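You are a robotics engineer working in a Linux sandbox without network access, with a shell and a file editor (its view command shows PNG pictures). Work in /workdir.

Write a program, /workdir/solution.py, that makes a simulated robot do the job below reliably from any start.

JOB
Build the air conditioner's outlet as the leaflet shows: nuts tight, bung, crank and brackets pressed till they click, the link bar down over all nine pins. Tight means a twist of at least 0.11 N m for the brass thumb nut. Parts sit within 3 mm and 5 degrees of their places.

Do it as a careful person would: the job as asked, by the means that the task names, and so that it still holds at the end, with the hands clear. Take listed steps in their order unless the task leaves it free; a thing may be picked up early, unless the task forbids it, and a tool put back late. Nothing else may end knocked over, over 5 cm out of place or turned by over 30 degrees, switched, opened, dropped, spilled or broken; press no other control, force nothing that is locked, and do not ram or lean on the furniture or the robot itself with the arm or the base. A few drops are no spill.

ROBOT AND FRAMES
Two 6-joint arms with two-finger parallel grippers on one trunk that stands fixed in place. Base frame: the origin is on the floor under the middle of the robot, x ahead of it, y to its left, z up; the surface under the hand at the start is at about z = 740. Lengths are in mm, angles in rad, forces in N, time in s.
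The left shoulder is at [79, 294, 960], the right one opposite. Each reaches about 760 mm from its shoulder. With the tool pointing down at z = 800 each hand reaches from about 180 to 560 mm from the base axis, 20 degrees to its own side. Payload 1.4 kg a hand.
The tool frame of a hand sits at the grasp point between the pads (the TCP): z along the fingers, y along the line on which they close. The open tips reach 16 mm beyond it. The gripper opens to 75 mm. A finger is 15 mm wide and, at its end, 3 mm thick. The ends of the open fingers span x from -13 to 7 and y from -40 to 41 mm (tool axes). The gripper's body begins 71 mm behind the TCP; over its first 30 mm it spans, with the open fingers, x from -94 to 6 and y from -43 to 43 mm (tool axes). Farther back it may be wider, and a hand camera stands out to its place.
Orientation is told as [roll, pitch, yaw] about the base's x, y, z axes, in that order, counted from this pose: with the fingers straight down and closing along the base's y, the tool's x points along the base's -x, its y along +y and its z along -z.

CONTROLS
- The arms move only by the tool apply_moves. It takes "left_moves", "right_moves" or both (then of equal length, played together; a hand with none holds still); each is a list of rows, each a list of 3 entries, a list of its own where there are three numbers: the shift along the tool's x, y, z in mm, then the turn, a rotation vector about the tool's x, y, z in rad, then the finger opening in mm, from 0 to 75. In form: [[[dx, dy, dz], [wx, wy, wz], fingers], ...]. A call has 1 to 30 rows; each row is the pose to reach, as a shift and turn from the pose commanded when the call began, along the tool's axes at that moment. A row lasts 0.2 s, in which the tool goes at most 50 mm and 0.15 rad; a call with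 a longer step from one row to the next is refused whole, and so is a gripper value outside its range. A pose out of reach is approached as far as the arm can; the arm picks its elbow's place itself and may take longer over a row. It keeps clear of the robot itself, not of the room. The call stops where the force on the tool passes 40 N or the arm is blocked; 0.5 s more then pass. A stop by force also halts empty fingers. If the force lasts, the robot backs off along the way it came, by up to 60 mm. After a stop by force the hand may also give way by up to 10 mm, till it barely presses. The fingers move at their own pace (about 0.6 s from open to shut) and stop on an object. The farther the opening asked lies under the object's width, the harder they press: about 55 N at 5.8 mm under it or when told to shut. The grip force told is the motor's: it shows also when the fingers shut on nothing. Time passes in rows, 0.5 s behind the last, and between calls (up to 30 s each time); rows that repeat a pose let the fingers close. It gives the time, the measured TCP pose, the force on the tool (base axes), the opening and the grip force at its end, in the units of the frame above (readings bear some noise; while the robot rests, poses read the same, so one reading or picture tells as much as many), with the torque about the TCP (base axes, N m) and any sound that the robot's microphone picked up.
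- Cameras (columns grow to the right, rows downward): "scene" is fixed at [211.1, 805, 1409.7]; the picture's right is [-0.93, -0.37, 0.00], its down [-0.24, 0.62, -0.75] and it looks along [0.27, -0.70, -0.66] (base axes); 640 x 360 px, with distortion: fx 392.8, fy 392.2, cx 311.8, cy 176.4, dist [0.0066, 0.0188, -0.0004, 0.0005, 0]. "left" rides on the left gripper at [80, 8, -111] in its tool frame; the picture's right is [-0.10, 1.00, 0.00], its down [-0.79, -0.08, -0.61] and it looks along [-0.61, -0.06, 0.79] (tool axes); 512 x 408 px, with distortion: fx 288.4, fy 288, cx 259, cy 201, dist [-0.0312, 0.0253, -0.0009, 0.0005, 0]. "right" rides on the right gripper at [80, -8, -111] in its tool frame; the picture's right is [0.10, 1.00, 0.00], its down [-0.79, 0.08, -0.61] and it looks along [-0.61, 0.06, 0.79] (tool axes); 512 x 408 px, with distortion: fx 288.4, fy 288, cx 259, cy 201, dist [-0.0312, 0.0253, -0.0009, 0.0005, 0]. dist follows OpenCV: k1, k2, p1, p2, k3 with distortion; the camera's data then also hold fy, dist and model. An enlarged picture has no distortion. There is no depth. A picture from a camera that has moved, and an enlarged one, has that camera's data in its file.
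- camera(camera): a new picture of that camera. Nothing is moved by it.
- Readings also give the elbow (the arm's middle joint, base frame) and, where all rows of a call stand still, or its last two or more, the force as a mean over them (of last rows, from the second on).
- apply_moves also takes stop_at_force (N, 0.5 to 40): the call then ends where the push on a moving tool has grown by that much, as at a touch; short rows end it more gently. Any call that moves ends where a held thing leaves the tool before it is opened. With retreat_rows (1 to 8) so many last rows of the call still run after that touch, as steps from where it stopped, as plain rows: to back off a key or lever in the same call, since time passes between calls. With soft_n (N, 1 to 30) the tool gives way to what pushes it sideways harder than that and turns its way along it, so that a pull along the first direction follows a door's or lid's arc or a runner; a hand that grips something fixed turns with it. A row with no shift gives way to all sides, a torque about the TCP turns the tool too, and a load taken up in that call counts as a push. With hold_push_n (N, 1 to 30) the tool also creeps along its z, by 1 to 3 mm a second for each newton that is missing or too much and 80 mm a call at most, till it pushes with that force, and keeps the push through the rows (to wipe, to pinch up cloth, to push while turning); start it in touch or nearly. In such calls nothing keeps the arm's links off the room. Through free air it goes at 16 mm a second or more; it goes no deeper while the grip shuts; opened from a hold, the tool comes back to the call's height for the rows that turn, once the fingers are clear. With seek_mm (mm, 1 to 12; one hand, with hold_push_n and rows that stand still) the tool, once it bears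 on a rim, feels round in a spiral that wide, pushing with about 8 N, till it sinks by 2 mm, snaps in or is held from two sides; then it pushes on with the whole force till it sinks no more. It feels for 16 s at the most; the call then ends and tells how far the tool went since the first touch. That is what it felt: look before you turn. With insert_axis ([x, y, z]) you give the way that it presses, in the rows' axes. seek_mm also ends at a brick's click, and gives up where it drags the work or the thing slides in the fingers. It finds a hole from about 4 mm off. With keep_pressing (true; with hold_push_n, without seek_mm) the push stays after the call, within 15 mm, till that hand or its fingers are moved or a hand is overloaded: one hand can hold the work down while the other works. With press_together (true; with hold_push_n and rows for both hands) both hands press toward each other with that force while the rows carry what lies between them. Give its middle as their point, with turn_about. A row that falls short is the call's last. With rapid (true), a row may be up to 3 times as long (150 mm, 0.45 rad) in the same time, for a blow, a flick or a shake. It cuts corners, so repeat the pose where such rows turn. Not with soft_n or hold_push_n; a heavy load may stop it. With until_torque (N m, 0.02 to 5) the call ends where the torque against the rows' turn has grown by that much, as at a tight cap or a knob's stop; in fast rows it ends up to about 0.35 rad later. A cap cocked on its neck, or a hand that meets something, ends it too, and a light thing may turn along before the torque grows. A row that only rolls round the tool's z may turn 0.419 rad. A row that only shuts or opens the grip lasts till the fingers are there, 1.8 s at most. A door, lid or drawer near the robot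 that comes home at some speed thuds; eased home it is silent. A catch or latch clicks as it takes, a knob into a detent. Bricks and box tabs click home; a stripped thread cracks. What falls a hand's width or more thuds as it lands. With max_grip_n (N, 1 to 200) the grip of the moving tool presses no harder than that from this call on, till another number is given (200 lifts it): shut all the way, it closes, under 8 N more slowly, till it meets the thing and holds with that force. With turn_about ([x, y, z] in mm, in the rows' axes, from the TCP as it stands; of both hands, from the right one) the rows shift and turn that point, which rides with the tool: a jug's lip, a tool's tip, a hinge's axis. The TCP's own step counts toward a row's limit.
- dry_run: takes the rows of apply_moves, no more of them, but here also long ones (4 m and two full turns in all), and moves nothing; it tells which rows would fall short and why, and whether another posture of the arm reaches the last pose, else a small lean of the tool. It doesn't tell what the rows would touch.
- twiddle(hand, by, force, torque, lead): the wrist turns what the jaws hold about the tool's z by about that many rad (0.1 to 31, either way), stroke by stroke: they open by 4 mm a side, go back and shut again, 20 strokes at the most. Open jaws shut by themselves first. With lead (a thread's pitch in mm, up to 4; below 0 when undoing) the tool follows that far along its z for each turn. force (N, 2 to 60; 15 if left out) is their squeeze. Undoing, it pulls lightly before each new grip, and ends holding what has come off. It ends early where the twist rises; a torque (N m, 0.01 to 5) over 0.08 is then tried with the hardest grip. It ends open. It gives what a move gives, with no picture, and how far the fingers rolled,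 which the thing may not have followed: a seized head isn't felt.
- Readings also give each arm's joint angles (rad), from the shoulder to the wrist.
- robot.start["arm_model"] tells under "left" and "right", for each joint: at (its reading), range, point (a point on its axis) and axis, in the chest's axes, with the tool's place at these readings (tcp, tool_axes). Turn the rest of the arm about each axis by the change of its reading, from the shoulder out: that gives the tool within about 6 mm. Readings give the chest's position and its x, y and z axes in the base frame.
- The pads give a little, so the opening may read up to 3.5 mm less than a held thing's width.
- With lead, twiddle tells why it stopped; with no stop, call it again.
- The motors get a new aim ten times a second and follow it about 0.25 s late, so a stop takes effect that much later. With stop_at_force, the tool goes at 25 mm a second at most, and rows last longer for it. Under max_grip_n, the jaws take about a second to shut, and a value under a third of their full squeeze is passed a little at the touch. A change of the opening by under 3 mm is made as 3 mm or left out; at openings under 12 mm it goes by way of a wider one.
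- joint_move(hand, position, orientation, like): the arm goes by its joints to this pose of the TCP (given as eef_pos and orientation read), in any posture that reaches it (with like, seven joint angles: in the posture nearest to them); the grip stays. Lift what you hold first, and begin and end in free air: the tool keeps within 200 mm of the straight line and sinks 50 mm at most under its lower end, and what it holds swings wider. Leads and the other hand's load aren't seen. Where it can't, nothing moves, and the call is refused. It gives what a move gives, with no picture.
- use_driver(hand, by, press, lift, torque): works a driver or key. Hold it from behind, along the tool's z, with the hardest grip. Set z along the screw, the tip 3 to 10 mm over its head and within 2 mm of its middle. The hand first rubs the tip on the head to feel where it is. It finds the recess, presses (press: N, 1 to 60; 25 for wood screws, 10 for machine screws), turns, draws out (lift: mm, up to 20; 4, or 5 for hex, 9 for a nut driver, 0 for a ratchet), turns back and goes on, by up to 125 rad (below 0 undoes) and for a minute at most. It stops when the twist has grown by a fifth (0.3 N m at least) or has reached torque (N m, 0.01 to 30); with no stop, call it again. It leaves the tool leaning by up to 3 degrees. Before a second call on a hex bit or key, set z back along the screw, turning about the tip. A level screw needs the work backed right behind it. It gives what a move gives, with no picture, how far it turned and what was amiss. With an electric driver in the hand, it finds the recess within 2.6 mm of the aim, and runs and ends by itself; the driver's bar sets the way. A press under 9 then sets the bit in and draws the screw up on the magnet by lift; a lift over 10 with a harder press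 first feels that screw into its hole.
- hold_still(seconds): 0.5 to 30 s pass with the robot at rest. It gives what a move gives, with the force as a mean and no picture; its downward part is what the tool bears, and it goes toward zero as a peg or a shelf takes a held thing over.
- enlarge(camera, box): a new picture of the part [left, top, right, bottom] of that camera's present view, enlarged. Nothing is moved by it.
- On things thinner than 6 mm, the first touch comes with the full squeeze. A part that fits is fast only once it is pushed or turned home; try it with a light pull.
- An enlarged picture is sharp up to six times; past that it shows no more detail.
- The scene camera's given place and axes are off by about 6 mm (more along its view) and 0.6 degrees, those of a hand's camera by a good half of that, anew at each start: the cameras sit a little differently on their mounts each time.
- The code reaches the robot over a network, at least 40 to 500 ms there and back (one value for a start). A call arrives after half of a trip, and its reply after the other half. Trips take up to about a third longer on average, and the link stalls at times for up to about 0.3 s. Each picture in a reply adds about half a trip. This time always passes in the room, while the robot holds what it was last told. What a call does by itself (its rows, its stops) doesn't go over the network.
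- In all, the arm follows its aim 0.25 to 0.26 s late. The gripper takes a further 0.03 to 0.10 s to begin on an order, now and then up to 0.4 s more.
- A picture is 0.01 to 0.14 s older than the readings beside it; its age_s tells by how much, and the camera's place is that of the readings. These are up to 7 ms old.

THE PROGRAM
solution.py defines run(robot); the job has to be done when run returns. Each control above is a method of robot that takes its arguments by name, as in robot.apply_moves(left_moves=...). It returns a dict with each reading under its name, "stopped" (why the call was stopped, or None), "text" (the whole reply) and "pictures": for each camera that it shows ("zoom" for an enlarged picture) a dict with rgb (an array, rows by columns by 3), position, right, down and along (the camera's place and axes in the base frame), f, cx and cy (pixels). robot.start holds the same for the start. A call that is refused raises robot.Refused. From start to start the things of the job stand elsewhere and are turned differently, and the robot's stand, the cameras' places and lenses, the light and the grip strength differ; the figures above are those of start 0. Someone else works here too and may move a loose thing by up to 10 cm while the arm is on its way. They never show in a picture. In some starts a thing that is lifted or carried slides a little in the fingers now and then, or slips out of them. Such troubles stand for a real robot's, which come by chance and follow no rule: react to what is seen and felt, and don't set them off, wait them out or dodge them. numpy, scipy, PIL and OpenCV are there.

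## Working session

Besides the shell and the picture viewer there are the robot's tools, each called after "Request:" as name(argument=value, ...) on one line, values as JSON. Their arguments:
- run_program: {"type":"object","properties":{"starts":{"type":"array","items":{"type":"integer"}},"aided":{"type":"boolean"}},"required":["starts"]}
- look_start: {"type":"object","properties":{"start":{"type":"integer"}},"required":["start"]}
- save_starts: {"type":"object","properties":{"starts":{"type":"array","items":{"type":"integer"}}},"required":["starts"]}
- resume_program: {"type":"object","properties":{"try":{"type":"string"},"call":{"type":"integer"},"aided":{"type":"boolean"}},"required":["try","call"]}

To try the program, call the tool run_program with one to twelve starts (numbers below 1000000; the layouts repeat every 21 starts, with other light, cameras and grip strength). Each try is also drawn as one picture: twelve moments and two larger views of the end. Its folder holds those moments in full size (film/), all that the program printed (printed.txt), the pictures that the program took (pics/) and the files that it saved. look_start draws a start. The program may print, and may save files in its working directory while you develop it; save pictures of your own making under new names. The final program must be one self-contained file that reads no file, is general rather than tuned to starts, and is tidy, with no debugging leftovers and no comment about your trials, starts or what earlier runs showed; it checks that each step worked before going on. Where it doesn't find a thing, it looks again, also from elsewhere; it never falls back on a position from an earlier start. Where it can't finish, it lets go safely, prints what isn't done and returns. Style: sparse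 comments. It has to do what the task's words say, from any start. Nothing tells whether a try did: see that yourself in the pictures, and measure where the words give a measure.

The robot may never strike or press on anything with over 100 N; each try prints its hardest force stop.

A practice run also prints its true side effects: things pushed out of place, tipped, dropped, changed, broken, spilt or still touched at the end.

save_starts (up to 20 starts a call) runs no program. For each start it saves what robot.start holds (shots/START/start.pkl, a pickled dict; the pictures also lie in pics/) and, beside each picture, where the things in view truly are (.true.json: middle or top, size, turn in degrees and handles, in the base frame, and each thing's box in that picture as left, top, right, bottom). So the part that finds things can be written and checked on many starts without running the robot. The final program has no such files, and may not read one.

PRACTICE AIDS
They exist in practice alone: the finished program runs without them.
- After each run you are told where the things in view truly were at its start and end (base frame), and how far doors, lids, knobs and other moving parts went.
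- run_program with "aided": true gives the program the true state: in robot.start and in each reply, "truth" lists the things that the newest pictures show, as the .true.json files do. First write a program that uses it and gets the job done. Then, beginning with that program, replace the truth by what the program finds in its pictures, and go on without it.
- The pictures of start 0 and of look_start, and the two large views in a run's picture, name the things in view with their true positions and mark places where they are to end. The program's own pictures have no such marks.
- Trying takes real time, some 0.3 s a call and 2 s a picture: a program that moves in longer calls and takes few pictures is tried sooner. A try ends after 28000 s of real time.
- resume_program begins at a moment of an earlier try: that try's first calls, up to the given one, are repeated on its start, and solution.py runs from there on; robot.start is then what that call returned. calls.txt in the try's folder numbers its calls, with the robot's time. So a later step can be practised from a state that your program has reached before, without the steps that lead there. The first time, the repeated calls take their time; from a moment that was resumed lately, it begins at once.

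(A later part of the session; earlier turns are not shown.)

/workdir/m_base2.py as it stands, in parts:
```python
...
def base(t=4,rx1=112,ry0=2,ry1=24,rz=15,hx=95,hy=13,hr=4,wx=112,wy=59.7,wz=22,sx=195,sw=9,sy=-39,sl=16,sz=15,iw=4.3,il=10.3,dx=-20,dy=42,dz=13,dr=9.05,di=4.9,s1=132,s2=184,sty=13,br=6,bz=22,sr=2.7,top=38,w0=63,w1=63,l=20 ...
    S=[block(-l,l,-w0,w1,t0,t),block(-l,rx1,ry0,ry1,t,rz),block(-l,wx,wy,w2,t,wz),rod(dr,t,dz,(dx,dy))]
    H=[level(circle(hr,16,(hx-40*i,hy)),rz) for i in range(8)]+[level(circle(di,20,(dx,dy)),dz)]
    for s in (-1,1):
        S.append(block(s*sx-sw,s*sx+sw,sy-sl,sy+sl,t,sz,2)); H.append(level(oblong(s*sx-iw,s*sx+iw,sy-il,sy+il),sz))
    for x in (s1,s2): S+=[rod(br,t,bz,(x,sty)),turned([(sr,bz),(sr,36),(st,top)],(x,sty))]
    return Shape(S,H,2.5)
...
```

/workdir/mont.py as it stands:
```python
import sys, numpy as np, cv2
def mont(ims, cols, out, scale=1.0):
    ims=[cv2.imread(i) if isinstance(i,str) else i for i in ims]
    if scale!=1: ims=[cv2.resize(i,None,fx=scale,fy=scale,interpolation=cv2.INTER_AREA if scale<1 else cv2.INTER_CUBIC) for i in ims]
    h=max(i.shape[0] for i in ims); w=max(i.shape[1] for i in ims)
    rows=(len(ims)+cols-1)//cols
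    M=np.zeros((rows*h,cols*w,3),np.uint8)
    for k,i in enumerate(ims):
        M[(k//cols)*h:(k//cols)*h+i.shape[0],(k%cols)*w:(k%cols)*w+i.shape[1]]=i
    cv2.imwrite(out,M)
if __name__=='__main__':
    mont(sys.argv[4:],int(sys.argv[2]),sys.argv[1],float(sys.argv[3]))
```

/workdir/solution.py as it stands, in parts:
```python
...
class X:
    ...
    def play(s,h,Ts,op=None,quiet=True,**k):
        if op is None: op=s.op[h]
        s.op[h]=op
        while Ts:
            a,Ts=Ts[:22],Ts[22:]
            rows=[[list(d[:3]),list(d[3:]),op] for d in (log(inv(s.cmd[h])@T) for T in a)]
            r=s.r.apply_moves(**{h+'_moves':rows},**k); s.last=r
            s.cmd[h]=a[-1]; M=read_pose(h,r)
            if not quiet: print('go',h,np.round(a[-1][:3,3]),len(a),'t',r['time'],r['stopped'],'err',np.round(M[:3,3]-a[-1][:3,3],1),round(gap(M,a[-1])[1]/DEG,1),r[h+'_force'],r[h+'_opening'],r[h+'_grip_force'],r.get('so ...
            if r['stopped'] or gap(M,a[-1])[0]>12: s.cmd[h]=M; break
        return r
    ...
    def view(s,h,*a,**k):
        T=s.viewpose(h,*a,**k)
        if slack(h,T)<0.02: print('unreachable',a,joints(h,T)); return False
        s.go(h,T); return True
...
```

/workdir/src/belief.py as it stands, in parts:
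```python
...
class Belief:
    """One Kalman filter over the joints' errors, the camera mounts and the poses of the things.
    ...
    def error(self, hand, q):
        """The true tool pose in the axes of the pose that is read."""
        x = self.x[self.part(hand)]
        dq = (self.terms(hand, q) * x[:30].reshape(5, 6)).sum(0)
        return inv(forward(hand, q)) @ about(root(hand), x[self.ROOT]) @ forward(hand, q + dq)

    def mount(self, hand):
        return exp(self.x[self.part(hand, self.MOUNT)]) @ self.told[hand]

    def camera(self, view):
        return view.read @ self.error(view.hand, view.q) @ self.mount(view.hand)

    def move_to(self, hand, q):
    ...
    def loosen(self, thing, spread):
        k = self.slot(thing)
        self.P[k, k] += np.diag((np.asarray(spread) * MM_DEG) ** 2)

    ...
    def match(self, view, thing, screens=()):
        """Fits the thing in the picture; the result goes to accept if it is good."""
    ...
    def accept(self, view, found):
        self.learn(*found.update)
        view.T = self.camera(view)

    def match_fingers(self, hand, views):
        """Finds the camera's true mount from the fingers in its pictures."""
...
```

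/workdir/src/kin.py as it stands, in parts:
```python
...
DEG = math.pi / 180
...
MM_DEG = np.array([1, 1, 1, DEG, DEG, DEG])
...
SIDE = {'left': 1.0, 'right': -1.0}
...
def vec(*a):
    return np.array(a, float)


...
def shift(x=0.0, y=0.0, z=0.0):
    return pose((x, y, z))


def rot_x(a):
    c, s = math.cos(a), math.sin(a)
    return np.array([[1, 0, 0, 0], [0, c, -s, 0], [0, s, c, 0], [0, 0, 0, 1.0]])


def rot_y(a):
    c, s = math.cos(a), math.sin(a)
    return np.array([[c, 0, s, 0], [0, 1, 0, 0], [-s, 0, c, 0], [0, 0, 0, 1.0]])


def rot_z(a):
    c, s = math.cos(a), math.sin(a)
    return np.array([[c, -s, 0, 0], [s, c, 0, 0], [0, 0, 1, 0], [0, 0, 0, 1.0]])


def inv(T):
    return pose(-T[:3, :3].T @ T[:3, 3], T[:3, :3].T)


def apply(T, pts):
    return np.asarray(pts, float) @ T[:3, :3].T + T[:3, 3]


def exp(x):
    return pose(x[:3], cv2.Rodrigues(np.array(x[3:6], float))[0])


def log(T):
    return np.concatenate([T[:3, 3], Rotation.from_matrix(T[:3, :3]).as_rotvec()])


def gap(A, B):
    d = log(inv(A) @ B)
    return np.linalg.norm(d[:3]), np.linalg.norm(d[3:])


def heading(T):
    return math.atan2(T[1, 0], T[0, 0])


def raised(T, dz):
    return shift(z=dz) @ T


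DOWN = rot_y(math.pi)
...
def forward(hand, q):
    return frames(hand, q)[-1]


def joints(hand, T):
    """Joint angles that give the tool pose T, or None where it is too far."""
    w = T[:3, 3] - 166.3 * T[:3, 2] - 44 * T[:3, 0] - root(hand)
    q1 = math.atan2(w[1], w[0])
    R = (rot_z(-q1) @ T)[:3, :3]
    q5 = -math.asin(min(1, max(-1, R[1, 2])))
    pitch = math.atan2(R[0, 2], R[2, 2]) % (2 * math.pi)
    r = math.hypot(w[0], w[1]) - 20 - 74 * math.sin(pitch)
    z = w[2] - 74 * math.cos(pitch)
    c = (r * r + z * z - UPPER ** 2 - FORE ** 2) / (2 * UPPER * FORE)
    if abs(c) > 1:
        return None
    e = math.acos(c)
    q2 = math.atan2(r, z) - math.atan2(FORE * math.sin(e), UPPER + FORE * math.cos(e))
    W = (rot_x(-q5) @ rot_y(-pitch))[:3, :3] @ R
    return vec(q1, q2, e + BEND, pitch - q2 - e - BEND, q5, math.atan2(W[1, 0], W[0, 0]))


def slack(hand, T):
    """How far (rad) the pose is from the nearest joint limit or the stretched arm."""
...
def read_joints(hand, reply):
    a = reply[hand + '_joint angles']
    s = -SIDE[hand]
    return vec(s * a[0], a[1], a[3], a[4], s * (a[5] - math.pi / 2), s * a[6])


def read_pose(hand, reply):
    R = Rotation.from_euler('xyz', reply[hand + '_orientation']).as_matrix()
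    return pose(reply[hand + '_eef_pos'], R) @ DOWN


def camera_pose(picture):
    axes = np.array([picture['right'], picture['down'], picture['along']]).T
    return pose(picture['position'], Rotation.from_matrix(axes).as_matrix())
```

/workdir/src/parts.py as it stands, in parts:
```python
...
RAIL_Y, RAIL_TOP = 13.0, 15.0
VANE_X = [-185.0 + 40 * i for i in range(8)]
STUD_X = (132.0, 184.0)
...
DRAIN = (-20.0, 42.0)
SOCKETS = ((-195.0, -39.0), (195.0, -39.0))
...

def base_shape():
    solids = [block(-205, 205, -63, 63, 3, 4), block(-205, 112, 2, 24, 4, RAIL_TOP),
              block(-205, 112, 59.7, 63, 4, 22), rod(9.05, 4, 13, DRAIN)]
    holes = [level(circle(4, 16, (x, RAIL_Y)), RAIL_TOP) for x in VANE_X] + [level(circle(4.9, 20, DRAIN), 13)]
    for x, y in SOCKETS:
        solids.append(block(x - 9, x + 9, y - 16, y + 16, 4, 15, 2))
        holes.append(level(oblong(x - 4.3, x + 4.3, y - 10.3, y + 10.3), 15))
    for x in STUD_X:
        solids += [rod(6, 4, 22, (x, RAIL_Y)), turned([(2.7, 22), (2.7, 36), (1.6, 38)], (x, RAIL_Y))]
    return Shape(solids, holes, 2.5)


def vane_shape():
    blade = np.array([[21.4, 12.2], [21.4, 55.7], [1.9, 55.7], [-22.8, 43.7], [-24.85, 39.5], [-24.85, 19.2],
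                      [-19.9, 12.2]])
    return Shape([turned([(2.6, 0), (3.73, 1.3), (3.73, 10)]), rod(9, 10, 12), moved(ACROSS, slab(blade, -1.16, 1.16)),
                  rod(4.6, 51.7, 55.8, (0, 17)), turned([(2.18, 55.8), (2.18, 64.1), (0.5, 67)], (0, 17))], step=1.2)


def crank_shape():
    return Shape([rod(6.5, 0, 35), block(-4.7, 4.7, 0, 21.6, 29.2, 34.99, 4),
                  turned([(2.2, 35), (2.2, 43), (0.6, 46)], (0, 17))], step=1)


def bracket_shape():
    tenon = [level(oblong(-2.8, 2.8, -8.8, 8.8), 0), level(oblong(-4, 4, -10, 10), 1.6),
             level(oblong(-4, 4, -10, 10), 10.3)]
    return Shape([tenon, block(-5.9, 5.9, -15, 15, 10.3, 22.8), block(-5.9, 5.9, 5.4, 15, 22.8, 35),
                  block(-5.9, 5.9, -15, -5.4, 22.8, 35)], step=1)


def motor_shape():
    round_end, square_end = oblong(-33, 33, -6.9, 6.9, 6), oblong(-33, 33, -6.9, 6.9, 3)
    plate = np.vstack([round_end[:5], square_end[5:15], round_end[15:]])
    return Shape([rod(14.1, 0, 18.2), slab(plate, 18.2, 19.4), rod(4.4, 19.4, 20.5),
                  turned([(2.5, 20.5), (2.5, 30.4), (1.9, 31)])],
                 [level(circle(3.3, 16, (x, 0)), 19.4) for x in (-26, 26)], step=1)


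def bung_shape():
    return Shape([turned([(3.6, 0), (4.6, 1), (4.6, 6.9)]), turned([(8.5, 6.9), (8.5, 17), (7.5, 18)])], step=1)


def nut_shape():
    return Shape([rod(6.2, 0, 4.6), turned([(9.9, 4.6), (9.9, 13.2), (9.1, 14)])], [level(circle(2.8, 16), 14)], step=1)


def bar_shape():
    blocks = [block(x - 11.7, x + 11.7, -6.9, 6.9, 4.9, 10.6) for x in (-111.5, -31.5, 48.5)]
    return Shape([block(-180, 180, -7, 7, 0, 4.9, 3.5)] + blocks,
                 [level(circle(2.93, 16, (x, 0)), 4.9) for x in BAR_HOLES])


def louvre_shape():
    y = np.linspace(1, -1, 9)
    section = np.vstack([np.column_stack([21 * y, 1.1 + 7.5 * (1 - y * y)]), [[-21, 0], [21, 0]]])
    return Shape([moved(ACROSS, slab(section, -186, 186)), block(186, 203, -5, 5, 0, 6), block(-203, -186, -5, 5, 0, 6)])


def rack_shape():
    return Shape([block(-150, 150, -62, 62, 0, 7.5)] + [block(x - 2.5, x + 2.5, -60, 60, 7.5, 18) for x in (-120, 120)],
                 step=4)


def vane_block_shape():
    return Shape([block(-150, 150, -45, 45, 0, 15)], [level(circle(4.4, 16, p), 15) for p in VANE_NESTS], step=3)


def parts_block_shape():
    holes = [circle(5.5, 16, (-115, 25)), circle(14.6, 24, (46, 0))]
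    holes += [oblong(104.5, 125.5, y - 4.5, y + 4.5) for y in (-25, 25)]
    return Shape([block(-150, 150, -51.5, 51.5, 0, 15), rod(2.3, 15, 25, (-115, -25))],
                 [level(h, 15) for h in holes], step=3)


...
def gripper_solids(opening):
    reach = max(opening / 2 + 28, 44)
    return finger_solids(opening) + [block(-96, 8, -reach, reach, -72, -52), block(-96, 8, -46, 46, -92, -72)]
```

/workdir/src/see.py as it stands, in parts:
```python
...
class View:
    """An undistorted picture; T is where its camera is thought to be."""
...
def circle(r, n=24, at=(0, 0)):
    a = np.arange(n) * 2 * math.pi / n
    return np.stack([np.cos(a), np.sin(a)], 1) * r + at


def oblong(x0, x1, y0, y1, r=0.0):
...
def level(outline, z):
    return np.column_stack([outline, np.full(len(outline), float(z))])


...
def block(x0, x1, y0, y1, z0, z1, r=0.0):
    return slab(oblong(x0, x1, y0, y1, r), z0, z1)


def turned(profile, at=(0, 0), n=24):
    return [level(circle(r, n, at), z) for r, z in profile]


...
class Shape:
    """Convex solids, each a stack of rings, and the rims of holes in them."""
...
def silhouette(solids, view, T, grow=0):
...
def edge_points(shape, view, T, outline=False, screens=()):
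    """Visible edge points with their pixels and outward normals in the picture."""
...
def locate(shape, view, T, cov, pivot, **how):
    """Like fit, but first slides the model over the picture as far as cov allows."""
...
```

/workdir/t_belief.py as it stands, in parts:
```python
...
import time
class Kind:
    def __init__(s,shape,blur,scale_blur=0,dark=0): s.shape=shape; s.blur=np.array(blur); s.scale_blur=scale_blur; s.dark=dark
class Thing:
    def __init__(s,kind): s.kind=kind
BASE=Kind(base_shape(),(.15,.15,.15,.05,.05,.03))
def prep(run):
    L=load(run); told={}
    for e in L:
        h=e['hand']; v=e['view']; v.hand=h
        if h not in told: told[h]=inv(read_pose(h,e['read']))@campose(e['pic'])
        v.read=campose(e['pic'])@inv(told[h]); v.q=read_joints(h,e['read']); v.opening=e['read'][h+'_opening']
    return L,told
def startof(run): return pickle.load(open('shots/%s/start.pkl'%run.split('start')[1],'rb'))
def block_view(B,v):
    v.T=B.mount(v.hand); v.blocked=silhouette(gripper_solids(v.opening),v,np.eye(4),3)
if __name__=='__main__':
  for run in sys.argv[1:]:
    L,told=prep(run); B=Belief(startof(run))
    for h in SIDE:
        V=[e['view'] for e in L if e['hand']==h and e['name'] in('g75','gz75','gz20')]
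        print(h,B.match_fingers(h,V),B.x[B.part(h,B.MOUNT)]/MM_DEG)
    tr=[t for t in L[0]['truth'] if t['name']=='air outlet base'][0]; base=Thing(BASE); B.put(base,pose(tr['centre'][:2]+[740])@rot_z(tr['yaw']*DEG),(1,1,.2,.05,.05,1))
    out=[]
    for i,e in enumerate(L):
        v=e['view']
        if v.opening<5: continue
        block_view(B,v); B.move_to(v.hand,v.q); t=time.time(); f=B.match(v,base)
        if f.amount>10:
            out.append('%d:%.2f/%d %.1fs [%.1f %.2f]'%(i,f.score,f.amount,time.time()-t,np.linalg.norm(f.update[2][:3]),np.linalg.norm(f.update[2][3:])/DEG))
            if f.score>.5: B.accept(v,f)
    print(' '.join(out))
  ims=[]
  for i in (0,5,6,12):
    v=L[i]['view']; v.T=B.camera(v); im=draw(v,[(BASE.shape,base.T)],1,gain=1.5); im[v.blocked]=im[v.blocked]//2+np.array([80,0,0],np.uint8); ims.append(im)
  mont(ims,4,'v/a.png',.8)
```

```bash
cd /workdir; python - <<'E'
s=open('src/parts.py').read()
a=s.index('def base_shape'); b=s.index('def vane_shape')
s=s[:a]+'''def base_shape():
    solids = [block(-205, 205, -63, 63.3, 3.9, 4.2), block(-205, 111.9, 2, 24, 4.2, RAIL_TOP),
              block(-205, 111.7, 60.2, 63.35, 4.2, 22.4), rod(9.1, 4.2, 13.1, DRAIN)]
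    holes = [level(circle(4.3, 16, (x, RAIL_Y)), RAIL_TOP) for x in VANE_X] + [level(circle(5.2, 20, DRAIN), 13.1)]
    for x, y in SOCKETS:
        solids.append(block(x - 9, x + 9, y - 15.9, y + 15.9, 4.2, 15, 2))
        holes.append(level(oblong(x - 4.3, x + 4.3, y - 10.3, y + 10.3), 15))
    for x in STUD_X:
        solids += [rod(5.9, 4.2, 22, (x, RAIL_Y)), turned([(2.55, 22), (2.55, 37), (2.0, 37.9)], (x, RAIL_Y))]
    return Shape(solids, holes, 2.5)


'''+s[b:]
s+='''

class Kind:
    """blur and scale_blur tell how far one picture's fit may be off (mm and degrees; share of the distance)."""

    def __init__(self, name, shape, blur=(0.1, 0.1, 0.1, 0.7, 0.7, 0.5), scale_blur=0.006, dark=0):
        self.name, self.shape, self.blur, self.scale_blur, self.dark = name, shape, vec(*blur), scale_blur, dark
        lo, hi = shape.corners.min(0), shape.corners.max(0)
        self.middle, self.radius = (lo + hi) / 2, np.linalg.norm(hi - lo) / 2


LARGE = dict(blur=(0.12, 0.12, 0.12, 0.06, 0.06, 0.03), scale_blur=0.001)
LONG = dict(blur=(0.1, 0.1, 0.1, 0.15, 0.15, 0.03), scale_blur=0.001)
BASE = Kind('base', base_shape(), **LARGE)
RACK = Kind('rack', rack_shape(), (0.5, 0.5, 0.5, 0.2, 0.2, 0.2))
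VANE_BLOCK = Kind('vane block', vane_block_shape(), (0.2, 0.2, 0.2, 0.1, 0.1, 0.1), 0.003)
PARTS_BLOCK = Kind('parts block', parts_block_shape(), (0.4, 0.4, 0.4, 0.2, 0.2, 0.2))
BUNG = Kind('bung', bung_shape())
MOTOR = Kind('motor', motor_shape())
NUT = Kind('nut', nut_shape())
CRANK = Kind('crank', crank_shape())
VANE = Kind('vane', vane_shape(), dark=1)
BAR = Kind('link bar', bar_shape(), **LONG)
BRACKET = Kind('bracket', bracket_shape())
LOUVRE = Kind('louvre', louvre_shape(), **LONG)


class Thing:
    def __init__(self, kind):
        self.kind, self.T = kind, None

    def middle(self):
        return apply(self.T, self.kind.middle)
'''
open('src/parts.py','w').write(s)
E
cat > src/arm.py <<'E'


# ---------------------------------------------------------------- one arm

class Arm:
    """Moves one hand to true poses and takes its pictures."""

    def __init__(self, robot, hand, belief):
        self.robot, self.hand, self.belief = robot, hand, belief
        self.note(robot.start)
        self.sent = self.read
        self.opening = 75.0
        self.held = None
        self.grasp = None

    def note(self, reply):
        self.reply = reply
        self.read = read_pose(self.hand, reply)
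        self.q = read_joints(self.hand, reply)
        self.width = reply[self.hand + '_opening']
        self.force = np.array(reply.get(self.hand + '_mean force', reply[self.hand + '_force']), float)

    def pose(self):
        return self.read @ self.belief.error(self.hand, self.q)

    def aim(self, T):
        """The pose to command so that the hand truly comes to T."""
        q = self.q
        for _ in range(4):
            R = T @ inv(self.belief.error(self.hand, q))
            q = joints(self.hand, R, stretch=True)
        return R

    def play(self, poses, opening=None, **how):
        if opening is not None:
            self.opening = float(min(max(opening, 0), 75))
        for i in range(0, len(poses), 30):
            steps = [log(inv(self.sent) @ T) for T in poses[i:i + 30]]
            for a, b in zip(steps, steps[1:]):
                turn = np.linalg.norm(b[3:])
                if turn > 2 and a[3:] @ b[3:] < 0:
                    b[3:] *= 1 - 2 * math.pi / turn
            rows = [[s[:3].tolist(), s[3:].tolist(), self.opening] for s in steps]
            self.note(self.robot.apply_moves(**{self.hand + '_moves': rows}, **how))
            self.sent = poses[i:i + 30][-1]
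            if self.reply['stopped'] or 'hold_push_n' in how or 'soft_n' in how:
                self.sent = self.read
                return not self.reply['stopped']
        return True

    def stir(self, T, rows):
        """Rows that barely move: the motors close in on their aim only while it changes."""
        return [raised(T, 0.1 * (i % 2)) for i in range(rows, 0, -1)][1:] + [T] if rows else []

    def line(self, T, step=25.0, stir=0, opening=None, **how):
        A, B = self.sent, self.aim(T)
        d = log(inv(A) @ B)
        n = int(max(np.linalg.norm(d[:3]) / step, np.linalg.norm(d[3:]) / min(0.13, step / 150))) + 1
        return self.play([A @ exp(d * (i + 1) / n) for i in range(n)] + self.stir(B, stir), opening, **how)

    def swing(self, qs, stir=0, opening=None):
        """Goes by the joints through the postures qs."""
        poses, qa = [], joints(self.hand, self.sent, stretch=True)
        for qb in qs:
            far, turn = np.max([gap(forward(self.hand, qa + (qb - qa) * t), forward(self.hand, qa + (qb - qa) * (t + 0.1)))
                                for t in np.arange(10) / 10], 0)
            n = int(max(far / 4.0, turn / 0.0135)) + 1
            poses += [forward(self.hand, qa + (qb - qa) * (i + 1) / n) for i in range(n)]
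            qa = qb
        return self.play(poses + self.stir(poses[-1], stir), opening)

    def fingers(self, opening, rows=1, **how):
        return self.play([self.sent] * rows, opening, **how)

    def look(self, points=None, most=5.0):
        """A picture; with points, one enlarged as far as they all stay in it."""
        zoom = 1.0
        if points is not None:
            local = apply(inv(self.pose() @ self.belief.mount(self.hand)), points)
            uv = np.clip(local[:, :2] / np.maximum(local[:, 2:], 20) * self.lens[0] + self.lens[1], 0, self.lens[2])
            zoom = min(most, (self.lens[2] / (np.ptp(uv, axis=0) + 1)).min())
        if zoom < 1.25:
            picture = self.robot.camera(camera=self.hand)['pictures'][self.hand]
        else:
            half = self.lens[2] / 2 / zoom
            middle = np.clip((uv.min(0) + uv.max(0)) / 2, half, self.lens[2] - half)
            box = np.concatenate([middle - half, middle + half]).tolist()
            picture = self.robot.enlarge(camera=self.hand, box=box)['pictures']['zoom']
        view = View(picture, self.belief.mount(self.hand))
        view.hand, view.q, view.opening = self.hand, self.q, self.width
        view.read = self.read = camera_pose(picture) @ inv(self.belief.told[self.hand])
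        view.blocked = silhouette(gripper_solids(self.width), view, np.eye(4), 2 + zoom)
        self.belief.move_to(self.hand, self.q)
        view.T = self.belief.camera(view)
        return view

    @property
    def lens(self):
        picture = self.robot.start['pictures'][self.hand]
        return picture['f'], vec(picture['cx'], picture['cy']), vec(*picture['rgb'].shape[1::-1])
E
python - <<'E'
k=open('/workdir/src/kin.py').read()
k=k.replace('''def joints(hand, T):
    """Joint angles that give the tool pose T, or None where it is too far."""''','''def joints(hand, T, stretch=False):
    """Joint angles that give the tool pose T; where it is too far, None or the stretched arm.""" '''.rstrip())
k=k.replace('''    if abs(c) > 1:
        return None
    e = math.acos(c)''','''    if abs(c) > 1 and not stretch:
        return None
    e = math.acos(min(max(c, -1), 1))''')
open('/workdir/src/kin.py','w').write(k)
E
cat > src/xs.py <<'E'
import pickle
np.set_printoptions(precision=2,suppress=True,linewidth=170)
OUT=open('out.txt','w')
def say(*a): print(*a,file=OUT,flush=True)
def tool(p,yaw=0,pitch=0,roll=0): return pose(p)@rot_z(yaw*DEG)@rot_y(-pitch*DEG)@rot_x(roll*DEG)@DOWN
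NPIC=[0]
def snap(view,items,name):
    im=(255*(view.raw[:,:,::-1]/255.)**.75).astype(np.uint8); NPIC[0]+=1
    for i,(s,T) in enumerate(items):
        _,uv,n,_,c=edge_points(s,view,T)
        for p in uv[::2]: cv2.circle(im,tuple(np.round(p*8).astype(int)),5,[(0,0,255),(0,255,0),(255,0,255),(0,255,255)][i%4],-1,cv2.LINE_AA,3)
    cv2.putText(im,f'{NPIC[0]} {name}',(4,400),0,.5,(0,255,255),1); cv2.imwrite(f'v{NPIC[0]:03d}.jpg',im)
FLAT=(4,4,.3,.3,.3,4)
class Lab:
    def __init__(s,robot,base):
        s.r=robot; s.B=Belief(robot.start); s.A={h:Arm(robot,h,s.B) for h in SIDE}; s.base=Thing(BASE); s.seated=[]
        s.B.put(s.base,pose((base[0],base[1],740))@rot_z(base[2]*DEG),(2,2,.2,.05,.05,1))
        for h in sorted(SIDE,key=lambda h:abs(s.A[h].read[1,3])): s.park(s.A[h])
    def park(s,a): s.go(a,tool([250,420*SIDE[a.hand],980],30*SIDE[a.hand]))
    def go(s,a,T,stir=0,op=None):
        q=joints(a.hand,a.aim(T)); assert q is not None and slack(a.hand,a.aim(T))>0,('unreachable',T[:3,3],q); a.swing([q],stir,op)
    def calib(s,a):
        g=SIDE[a.hand]; s.go(a,tool([400,150*g,980],-10*g,10),2,75); v=a.look(); s.see(v,s.base)
        s.go(a,tool([420,100*g,900],-10*g,10),4); v=a.look(); V=[v]+[a.look(apply(a.pose(),[(0,38*k,4)]),4) for k in(-1,1)]
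        a.fingers(20); V.append(a.look(apply(a.pose(),[(0,0,4)]),3)); say('fingers',s.B.match_fingers(a.hand,V)); s.see(v,s.base)
    def screens(s,v,but=None):
        a=s.A[v.hand]; L=[(k.shape,s.base.T@T) for k,T in s.seated]
        if a.held: L.append((a.held.kind.shape,a.pose()@a.grasp))
        if but is not s.base: L.append((BASE.shape,s.base.T))
        return L
    def see(s,v,t,name=None):
        f=s.B.match(v,t,s.screens(v,t)); ok=f.score>.4 and f.amount>5
        say('  see',t.kind.name,'%.2f/%d'%(f.score,f.amount),f.update[2]/MM_DEG)
        if ok: s.B.accept(v,f)
        if name: snap(v,[(t.kind.shape,t.T)],name)
        return ok
    def thing(s,kind,T): t=Thing(kind); s.B.put(t,T,FLAT if kind not in(BUNG,NUT) else FLAT[:5]+(.1,)); return t
    def box(s,t,T=None,m=10):
        c=apply(t.T if T is None else T,t.kind.shape.corners[::3]); return np.vstack([c+m*e for e in np.vstack([np.eye(3),-np.eye(3)])])
    def pick(s,a,t,G,width,**how):
        "G: tool in the part's frame"
        s.go(a,raised(t.T@G@shift(z=-25),60),3,min(75,width+22)); s.see(a.look(s.box(t,m=20),3),t,'pre')
        a.line(t.T@G@shift(z=-28),10,6); s.see(a.look(s.box(t)),t,'near')
        a.line(t.T@G,4,10); s.see(a.look(s.box(t)),t,'at'); say('grasp err',log(inv(t.T@G)@a.pose())/MM_DEG)
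        a.grasp=inv(a.pose())@t.T; a.fingers(0,4,**how); a.held=t; say('closed',a.width,a.reply[a.hand+'_grip_force'],a.reply.get('sound'))
        a.line(raised(a.pose(),20),5); a.line(raised(a.pose(),45),15,2); s.inhand(a,None,(2,1,2,3,5,5),'lifted')
    def inhand(s,a,v,sig,name=None):
        t=a.held; v=v or a.look(s.box(t,a.pose()@a.grasp,5)); T0=v.T; v.T=s.B.mount(a.hand)
        pv=inv(a.grasp); S=np.diag((vec(*sig)*MM_DEG)**2)
        f=locate(t.kind.shape,v,a.grasp,S,pv,dark=t.kind.dark)
        say('  hand',t.kind.name,'%.2f/%d'%(f.score,f.amount),log(f.T@inv(a.grasp))/MM_DEG)
        if f.score>.4: a.grasp=f.T
        v.T=T0
        if name: snap(v,[(t.kind.shape,a.pose()@a.grasp),(BASE.shape,s.base.T)],name)
    def target(s,a,seat,up,round_=False):
        T=raised(s.base.T@seat,up)
        if round_:
            d=inv(T)@a.pose()@a.grasp; T=T@rot_z(math.atan2(d[1,0]-d[0,1],d[0,0]+d[1,1]))
        return T@inv(a.grasp)
    def off(s,a,seat): return log(inv(s.base.T@seat)@a.pose()@a.grasp)/MM_DEG
    def both(s,a,seat,name,sig=(.5,.3,.5,.5,1,.5)):
        v=a.look(np.vstack([s.box(a.held,a.pose()@a.grasp,12),s.box(a.held,s.base.T@seat,12)]),3.5); s.see(v,s.base); s.inhand(a,v,sig,name); say(name,'off',s.off(a,seat),'F',a.force)
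    def hover(s,a,seat,up,round_=False):
        s.go(a,raised(s.base.T@seat,up+45)@inv(a.grasp),3); s.B.loosen(s.base,(1,1,0,0,0,.3)); s.see(a.look(),s.base)
        a.line(s.target(a,seat,up+10,round_),8,6); s.see(a.look(),s.base); s.both(a,seat,'high')
        a.line(s.target(a,seat,up,round_),3,12); s.both(a,seat,'hover')
    def extra(s,a):
        t=a.reply['text'].split('\n'); return [l for l in t if not l.startswith(('left_','right_','chest','time','left joints','right joints'))]
    def check(s,a,kind,seat,name='check'):
        t=Thing(kind); s.B.put(t,s.base.T@seat,(2,2,3,2,2,.1 if kind in(BUNG,NUT) else 5)); s.B.loosen(s.base,(2,2,0,0,0,.5)); s.see(a.look(),s.base)
        v=a.look(s.box(t,m=15),4); s.see(v,s.base); s.see(v,t,name); say(name,log(inv(s.base.T@seat)@t.T)/MM_DEG,'base',s.base.T[:2,3],heading(s.base.T)/DEG); return t
E
cat > src/x8.py <<'E'
def run(robot):
    L=Lab(robot,(472,30,-88)); a=L.A['right']; L.calib(a)
    # motor
    m=L.thing(MOTOR,pose((234,-189,740))@rot_z(165*DEG)); seat=shift(158,13,3.9)
    L.pick(a,m,tool((0,0,19),180),28)
    L.hover(a,seat,19)
    for z in (14,10,6,2,0,-2):
        a.line(L.target(a,seat,z),2,2); say(z,L.off(a,seat),a.force,L.extra(a))
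    L.both(a,seat,'down'); a.fingers(45,3); a.held=None; a.line(raised(a.pose(),50),10,2)
    L.check(a,MOTOR,seat); L.seated.append((MOTOR,seat))
    # nut
    n=L.thing(NUT,pose((471,-210,755))); seat=shift(184,13,23.3)@rot_z(88*DEG)
    L.pick(a,n,tool((0,0,20),0),20)
    L.hover(a,seat,18,True)
    for z in (15,13,11,9,7):
        a.line(L.target(a,seat,z,True),1,3); say(z,L.off(a,seat),a.force,L.extra(a))
        if a.force[2]>6: break
    L.both(a,seat,'down')
    for k in range(6):
        a.note(robot.twiddle(hand='right',by=6.3 if k==0 else 19,force=15,lead=0.8,torque=0.15)); a.sent=a.read; a.opening=a.width
        say('twiddle',a.reply['time'],a.pose()[:3,3],a.reply['stopped'],L.extra(a)); a.held=None
        t=L.check(a,NUT,seat@shift(z=6))
E
cat > build.sh <<'E'
#!/bin/bash
cd /workdir/src; cat $(for f in "$@"; do echo $f.py; done) > ../solution.py
E
chmod +x build.sh; ./build.sh kin see parts belief arm xs x8; python -c "import ast;ast.parse(open('solution.py').read())"
```

```text
(no output)
```

Request:
run_program(starts=[8])

```text
start 8: the program ran to its end; ended at 198 s after 79 calls; force stops 0; side effects: none; picture: runs/012_start8/film.png
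truly, at the start (base frame, mm): air outlet base middle [472.0, 30.0, 759.0], turned -88.0 degrees; vane middle [272.0, 462.0, 774.0], turned -134.0 degrees; vane middle [217.0, 97.0, 774.0], turned 12.0 degrees; vane middle [582.0, 216.0, 774.0], turned -162.0 degrees; vane middle [342.0, 466.0, 774.0], turned -168.0 degrees; vane middle [604.0, 457.0, 774.0], turned -149.0 degrees; vane middle [535.0, 457.0, 774.0], turned -161.0 degrees; vane middle [215.0, 218.0, 774.0], turned -11.0 degrees; vane middle [610.0, 360.0, 774.0], turned 152.0 degrees; swing motor middle [234.0, -189.0, 755.0], turned 165.0 degrees; link bar middle [266.0, 50.0, 763.0], turned -90.0 degrees; louvre middle [339.0, 50.0, 763.0], turned -90.0 degrees; drain bung middle [570.0, -57.0, 749.0], turned -141.0 degrees; brass thumb nut middle [587.0, -8.0, 747.0], turned -6.0 degrees; brass thumb nut middle [471.0, -210.0, 762.0], turned -104.0 degrees; louvre bracket middle [240.0, -349.0, 746.0], turned 114.0 degrees
truly, at the end (base frame, mm): air outlet base middle [474.0, 34.0, 759.0], turned -87.0 degrees; vane middle [272.0, 462.0, 774.0], turned -134.0 degrees; vane middle [217.0, 97.0, 774.0], turned 12.0 degrees; vane middle [582.0, 216.0, 774.0], turned -162.0 degrees; vane middle [342.0, 466.0, 774.0], turned -168.0 degrees; vane middle [604.0, 457.0, 774.0], turned -149.0 degrees; vane middle [535.0, 457.0, 774.0], turned -161.0 degrees; vane middle [215.0, 218.0, 774.0], turned -11.0 degrees; vane middle [610.0, 360.0, 774.0], turned 152.0 degrees; swing motor middle [494.0, -124.0, 759.0], turned -87.0 degrees; link bar middle [266.0, 50.0, 763.0], turned -90.0 degrees; louvre middle [339.0, 50.0, 763.0], turned -90.0 degrees; drain bung middle [570.0, -57.0, 749.0], turned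 -141.0 degrees; brass thumb nut middle [587.0, -8.0, 747.0], turned -6.0 degrees; brass thumb nut middle [496.0, -149.0, 775.0], turned -167.0 degrees; louvre bracket middle [240.0, -349.0, 746.0], turned 114.0 degrees
```

```bash
cd /workdir; d=$(ls -d runs/* | tail -1); cat $d/out.txt | cut -c1-400; python mont.py v/a.png 5 0.62 $d/v*.jpg
```

```text
  see base 0.99/223 [16.41 -2.44 -2.92  0.39 -0.63 -3.86]
fingers False
  see base 0.99/255 [-1.5   2.56  0.79  0.24 -0.11  0.11]
  see motor 0.93/181 [ 0.71 -1.77  0.61  0.19  0.07  0.7 ]
  see motor 0.83/236 [ 0.6  -0.55 -0.1   0.   -0.69 -0.03]
  see motor 0.64/224 [ 0.61  0.99 -0.19  0.21  0.25 -0.28]
grasp err [ 0.9  -0.99 -0.1   0.39 -0.08  0.13]
closed 26.6 49.7 None
  hand motor 0.75/234 [-0.11 -1.58  0.85 -0.16 -0.93  0.02]
  see base 0.98/138 [-4.62  5.26 -1.29  0.03  0.04  0.22]
  see base 0.97/158 [ 0.81 -0.25  0.25 -0.04 -0.09 -0.06]
  see base 0.92/151 [ 0.24 -0.15 -0.16 -0.06  0.04 -0.05]
  hand motor 0.58/173 [ 1.49  0.76  1.03 -0.29 -0.2  -0.28]
high off [ 0.52 -2.97 27.92 -0.39  0.36  0.12] F [-1.4 -1.  -0.6]
  see base 0.88/132 [-0.3   0.45 -0.34 -0.06  0.04  0.03]
  hand motor 0.68/181 [ 0.91  0.4   0.12 -0.2   0.27  0.2 ]
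hover off [-0.6  -1.77 18.96 -0.19  0.04  0.05] F [-2.1 -1.5  0.4]
14 [-0.33  0.04 15.38 -0.18  0.07  0.06] [-2.9 -2.3  1.4] []
10 [-0.62  0.09 10.29 -0.17  0.07  0.06] [-2.8 -1.6  0.4] []
6 [-0.92 -0.25  6.9  -0.11  0.12  0.06] [-3.1 -3.   0.4] []
2 [-0.34 -0.31  1.6   0.01  0.17 -0.05] [2.6 1.6 0. ] []
0 [-0.24 -0.6  -0.7   0.01  0.17 -0.05] [2.2 2.6 0.4] []
-2 [ 0.05 -0.61 -1.09  0.01  0.17 -0.05] [-1.8 -0.2  1.8] []
  see base 0.82/106 [-0.2  -0.02 -0.02  0.06  0.13 -0.16]
  hand motor 0.71/197 [ 0.62 -0.11 -0.69  0.02  0.    0.02]
down off [-0.69 -0.71 -0.12  0.15  0.14  0.03] F [-1.8 -0.2  1.8]
  see base 0.94/183 [-2.16 -0.68  0.26  0.02 -0.01 -0.67]
  see base 0.78/143 [ 0.15 -0.07  0.29  0.04  0.02 -0.03]
  see motor 0.81/149 [-3.84 -1.02  0.63 -0.48 -0.01 -0.24]
check [-0.05  0.09  0.53  0.   -0.43  0.42] base [470.08  29.88] -87.9354746463941
  see nut 1.00/56 [ 1.45 -1.36  1.33  0.03 -0.43  0.18]
  see nut 0.93/107 [-0.45 -0.12  1.06 -0.06 -0.33  0.65]
  see nut 0.96/113 [-0.14  0.3   0.98 -0.08 -0.2   0.41]
grasp err [0.66 0.12 0.03 0.05 0.4  0.24]
closed 18.2 50.1 None
  hand nut 0.62/72 [-0.24 -0.06 -0.94 -0.   -0.19  0.74]
  see base 0.99/199 [-2.47  0.46  0.04  0.11  0.15 -0.04]
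  see base 0.98/205 [-0.8   1.14 -0.45  0.05 -0.03  0.14]
  see base 0.91/45 [-0.07  0.22 -0.19 -0.01  0.   -0.02]
  hand nut 0.68/59 [-0.73  0.32 -0.27 -0.07  0.14 -0.12]
high off [ 0.7  -1.11 29.32 -0.16 -0.06  0.17] F [0.3 0.4 0.8]
  see base 0.97/36 [ 0.51  0.24  0.24 -0.02 -0.09 -0.01]
  hand nut 0.68/60 [-0.02 -0.01  0.01 -0.01 -0.03 -0.07]
hover off [-1.78 -0.45 16.96 -0.19  0.19  0.22] F [ 2.7  1.1 -0.4]
15 [-0.67 -0.31 15.44 -0.15  0.03  0.19] [ 0.7 -0.6 -0.1] []
13 [-0.56 -0.41 12.76 -0.14  0.08  0.19] [2.  0.2 0. ] []
11 [-0.14 -0.38 11.55 -0.03  0.02  0.2 ] [-0.8 -0.5  1. ] []
9 [-0.15 -0.11  8.96 -0.14  0.08  0.25] [-3.9 -1.9  0.3] []
7 [-0.07  0.09  8.36 -0.13  0.19  0.25] [-4.4 -1.3  0.9] []
  see base 0.97/38 [-0.17 -0.08 -0.09 -0.04  0.03 -0.03]
  hand nut 0.93/59 [-0.02 -0.01  0.   -0.06  0.02  0.06]
down off [ 0.24  0.12  8.31 -0.07  0.09  0.15] F [-4.4 -1.3  0.9]
twiddle 126.1 [ 492.17 -151.18  787.71] the arm has no room for the strokes ['fingers rolled: 1.152', 'strokes: 4', 'stopped: the arm has no room for the strokes']
  see base 0.93/142 [ 3.14  1.71 -1.42 -0.27 -0.11  0.34]
  see base 0.59/53 [-0.2  -0.09  0.15  0.03  0.02  0.02]
  see nut 0.82/70 [ 3.53  1.47 -0.51  0.03  0.11  0.37]
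check [-0.05 -0.23 -0.53  0.01  0.12 -0.28] base [471.16  31.59] -88.35913353381909
twiddle 150.5 [ 492.4  -157.49  788.51] the arm has no room for the strokes ['fingers rolled: 0.052', 'strokes: 3', 'stopped: the arm has no room for the strokes']
  see base 0.90/126 [ 2.17 -2.11 -0.89 -0.08 -0.04  0.14]
  see base 0.51/55 [-0.32  0.13 -0.02  0.05  0.04  0.03]
  see nut 0.74/73 [ 2.63 -1.39 -0.03  0.07 -0.41 -0.15]
check [ 0.17  0.29  0.03  0.06 -0.35 -0.29] base [471.89  30.31] -88.0764537485387
twiddle 174.0 [ 493.28 -162.67  788.69] the arm has no room for the strokes ['fingers rolled: 0.052', 'strokes: 3', 'stopped: the arm has no room for the strokes']
  see base 0.89/125 [ 1.47 -0.62 -0.14  0.02 -0.01  0.27]
  see base 0.50/61 [-0.38 -0.06  0.11  0.02  0.06  0.04]
  see nut 0.68/82 [ 2.51 -0.06  0.75  0.01 -0.17  0.01]
check [ 0.17  0.49  0.67  0.01 -0.14 -0.33] base [472.55  29.63] -87.75073959031118
twiddle 190.8 [ 492.92 -165.78  785.17] the grip shut on nothing ['fingers rolled: 0.0', 'strokes: 0', 'stopped: the grip shut on nothing']
  see base 0.88/128 [ 0.71  4.22 -0.13  0.03  0.01  0.52]
  see base 0.45/59 [-0.15  0.17  0.06  0.05  0.02 -0.02]
  see nut 0.73/93 [ 2.5   4.42 -0.1  -0.14 -0.42 -0.28]
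check [ 0.11 -0.05 -0.38 -0.14 -0.36 -0.57] base [472.58  32.85] -87.18480426244996
twiddle 194.0 [ 492.41 -166.54  785.09] the jaws are shut, and hold nothing ['fingers rolled: 0.0', 'strokes: 0', 'stopped: the jaws are shut, and hold nothing']
  see base 0.88/124 [-0.   -0.06 -0.19  0.01  0.    0.03]
  see base 0.47/59 [-0.13  0.13  0.04  0.04  0.01 -0.03]
  see nut 0.77/91 [ 0.19  0.08 -0.06 -0.16 -0.41 -0.46]
check [ 0.13  0.12 -0.06 -0.15 -0.37 -0.18] base [472.05  32.75] -87.01539130862581
twiddle 197.3 [ 492.35 -166.54  785.17] the jaws are shut, and hold nothing ['fingers rolled: 0.0', 'strokes: 0', 'stopped: the jaws are shut, and hold nothing']
  see base 0.88/124 [ 0.13 -0.05 -0.1   0.01 -0.01  0.02]
  see base 0.50/59 [-0.1   0.12  0.05  0.03  0.01 -0.04]
  see nut 0.77/89 [ 0.22  0.11  0.04 -0.14 -0.36 -0.45]
check [ 0.12  0.16  0.03 -0.13 -0.32 -0.15] base [471.65  32.64] -86.87806826007333
```

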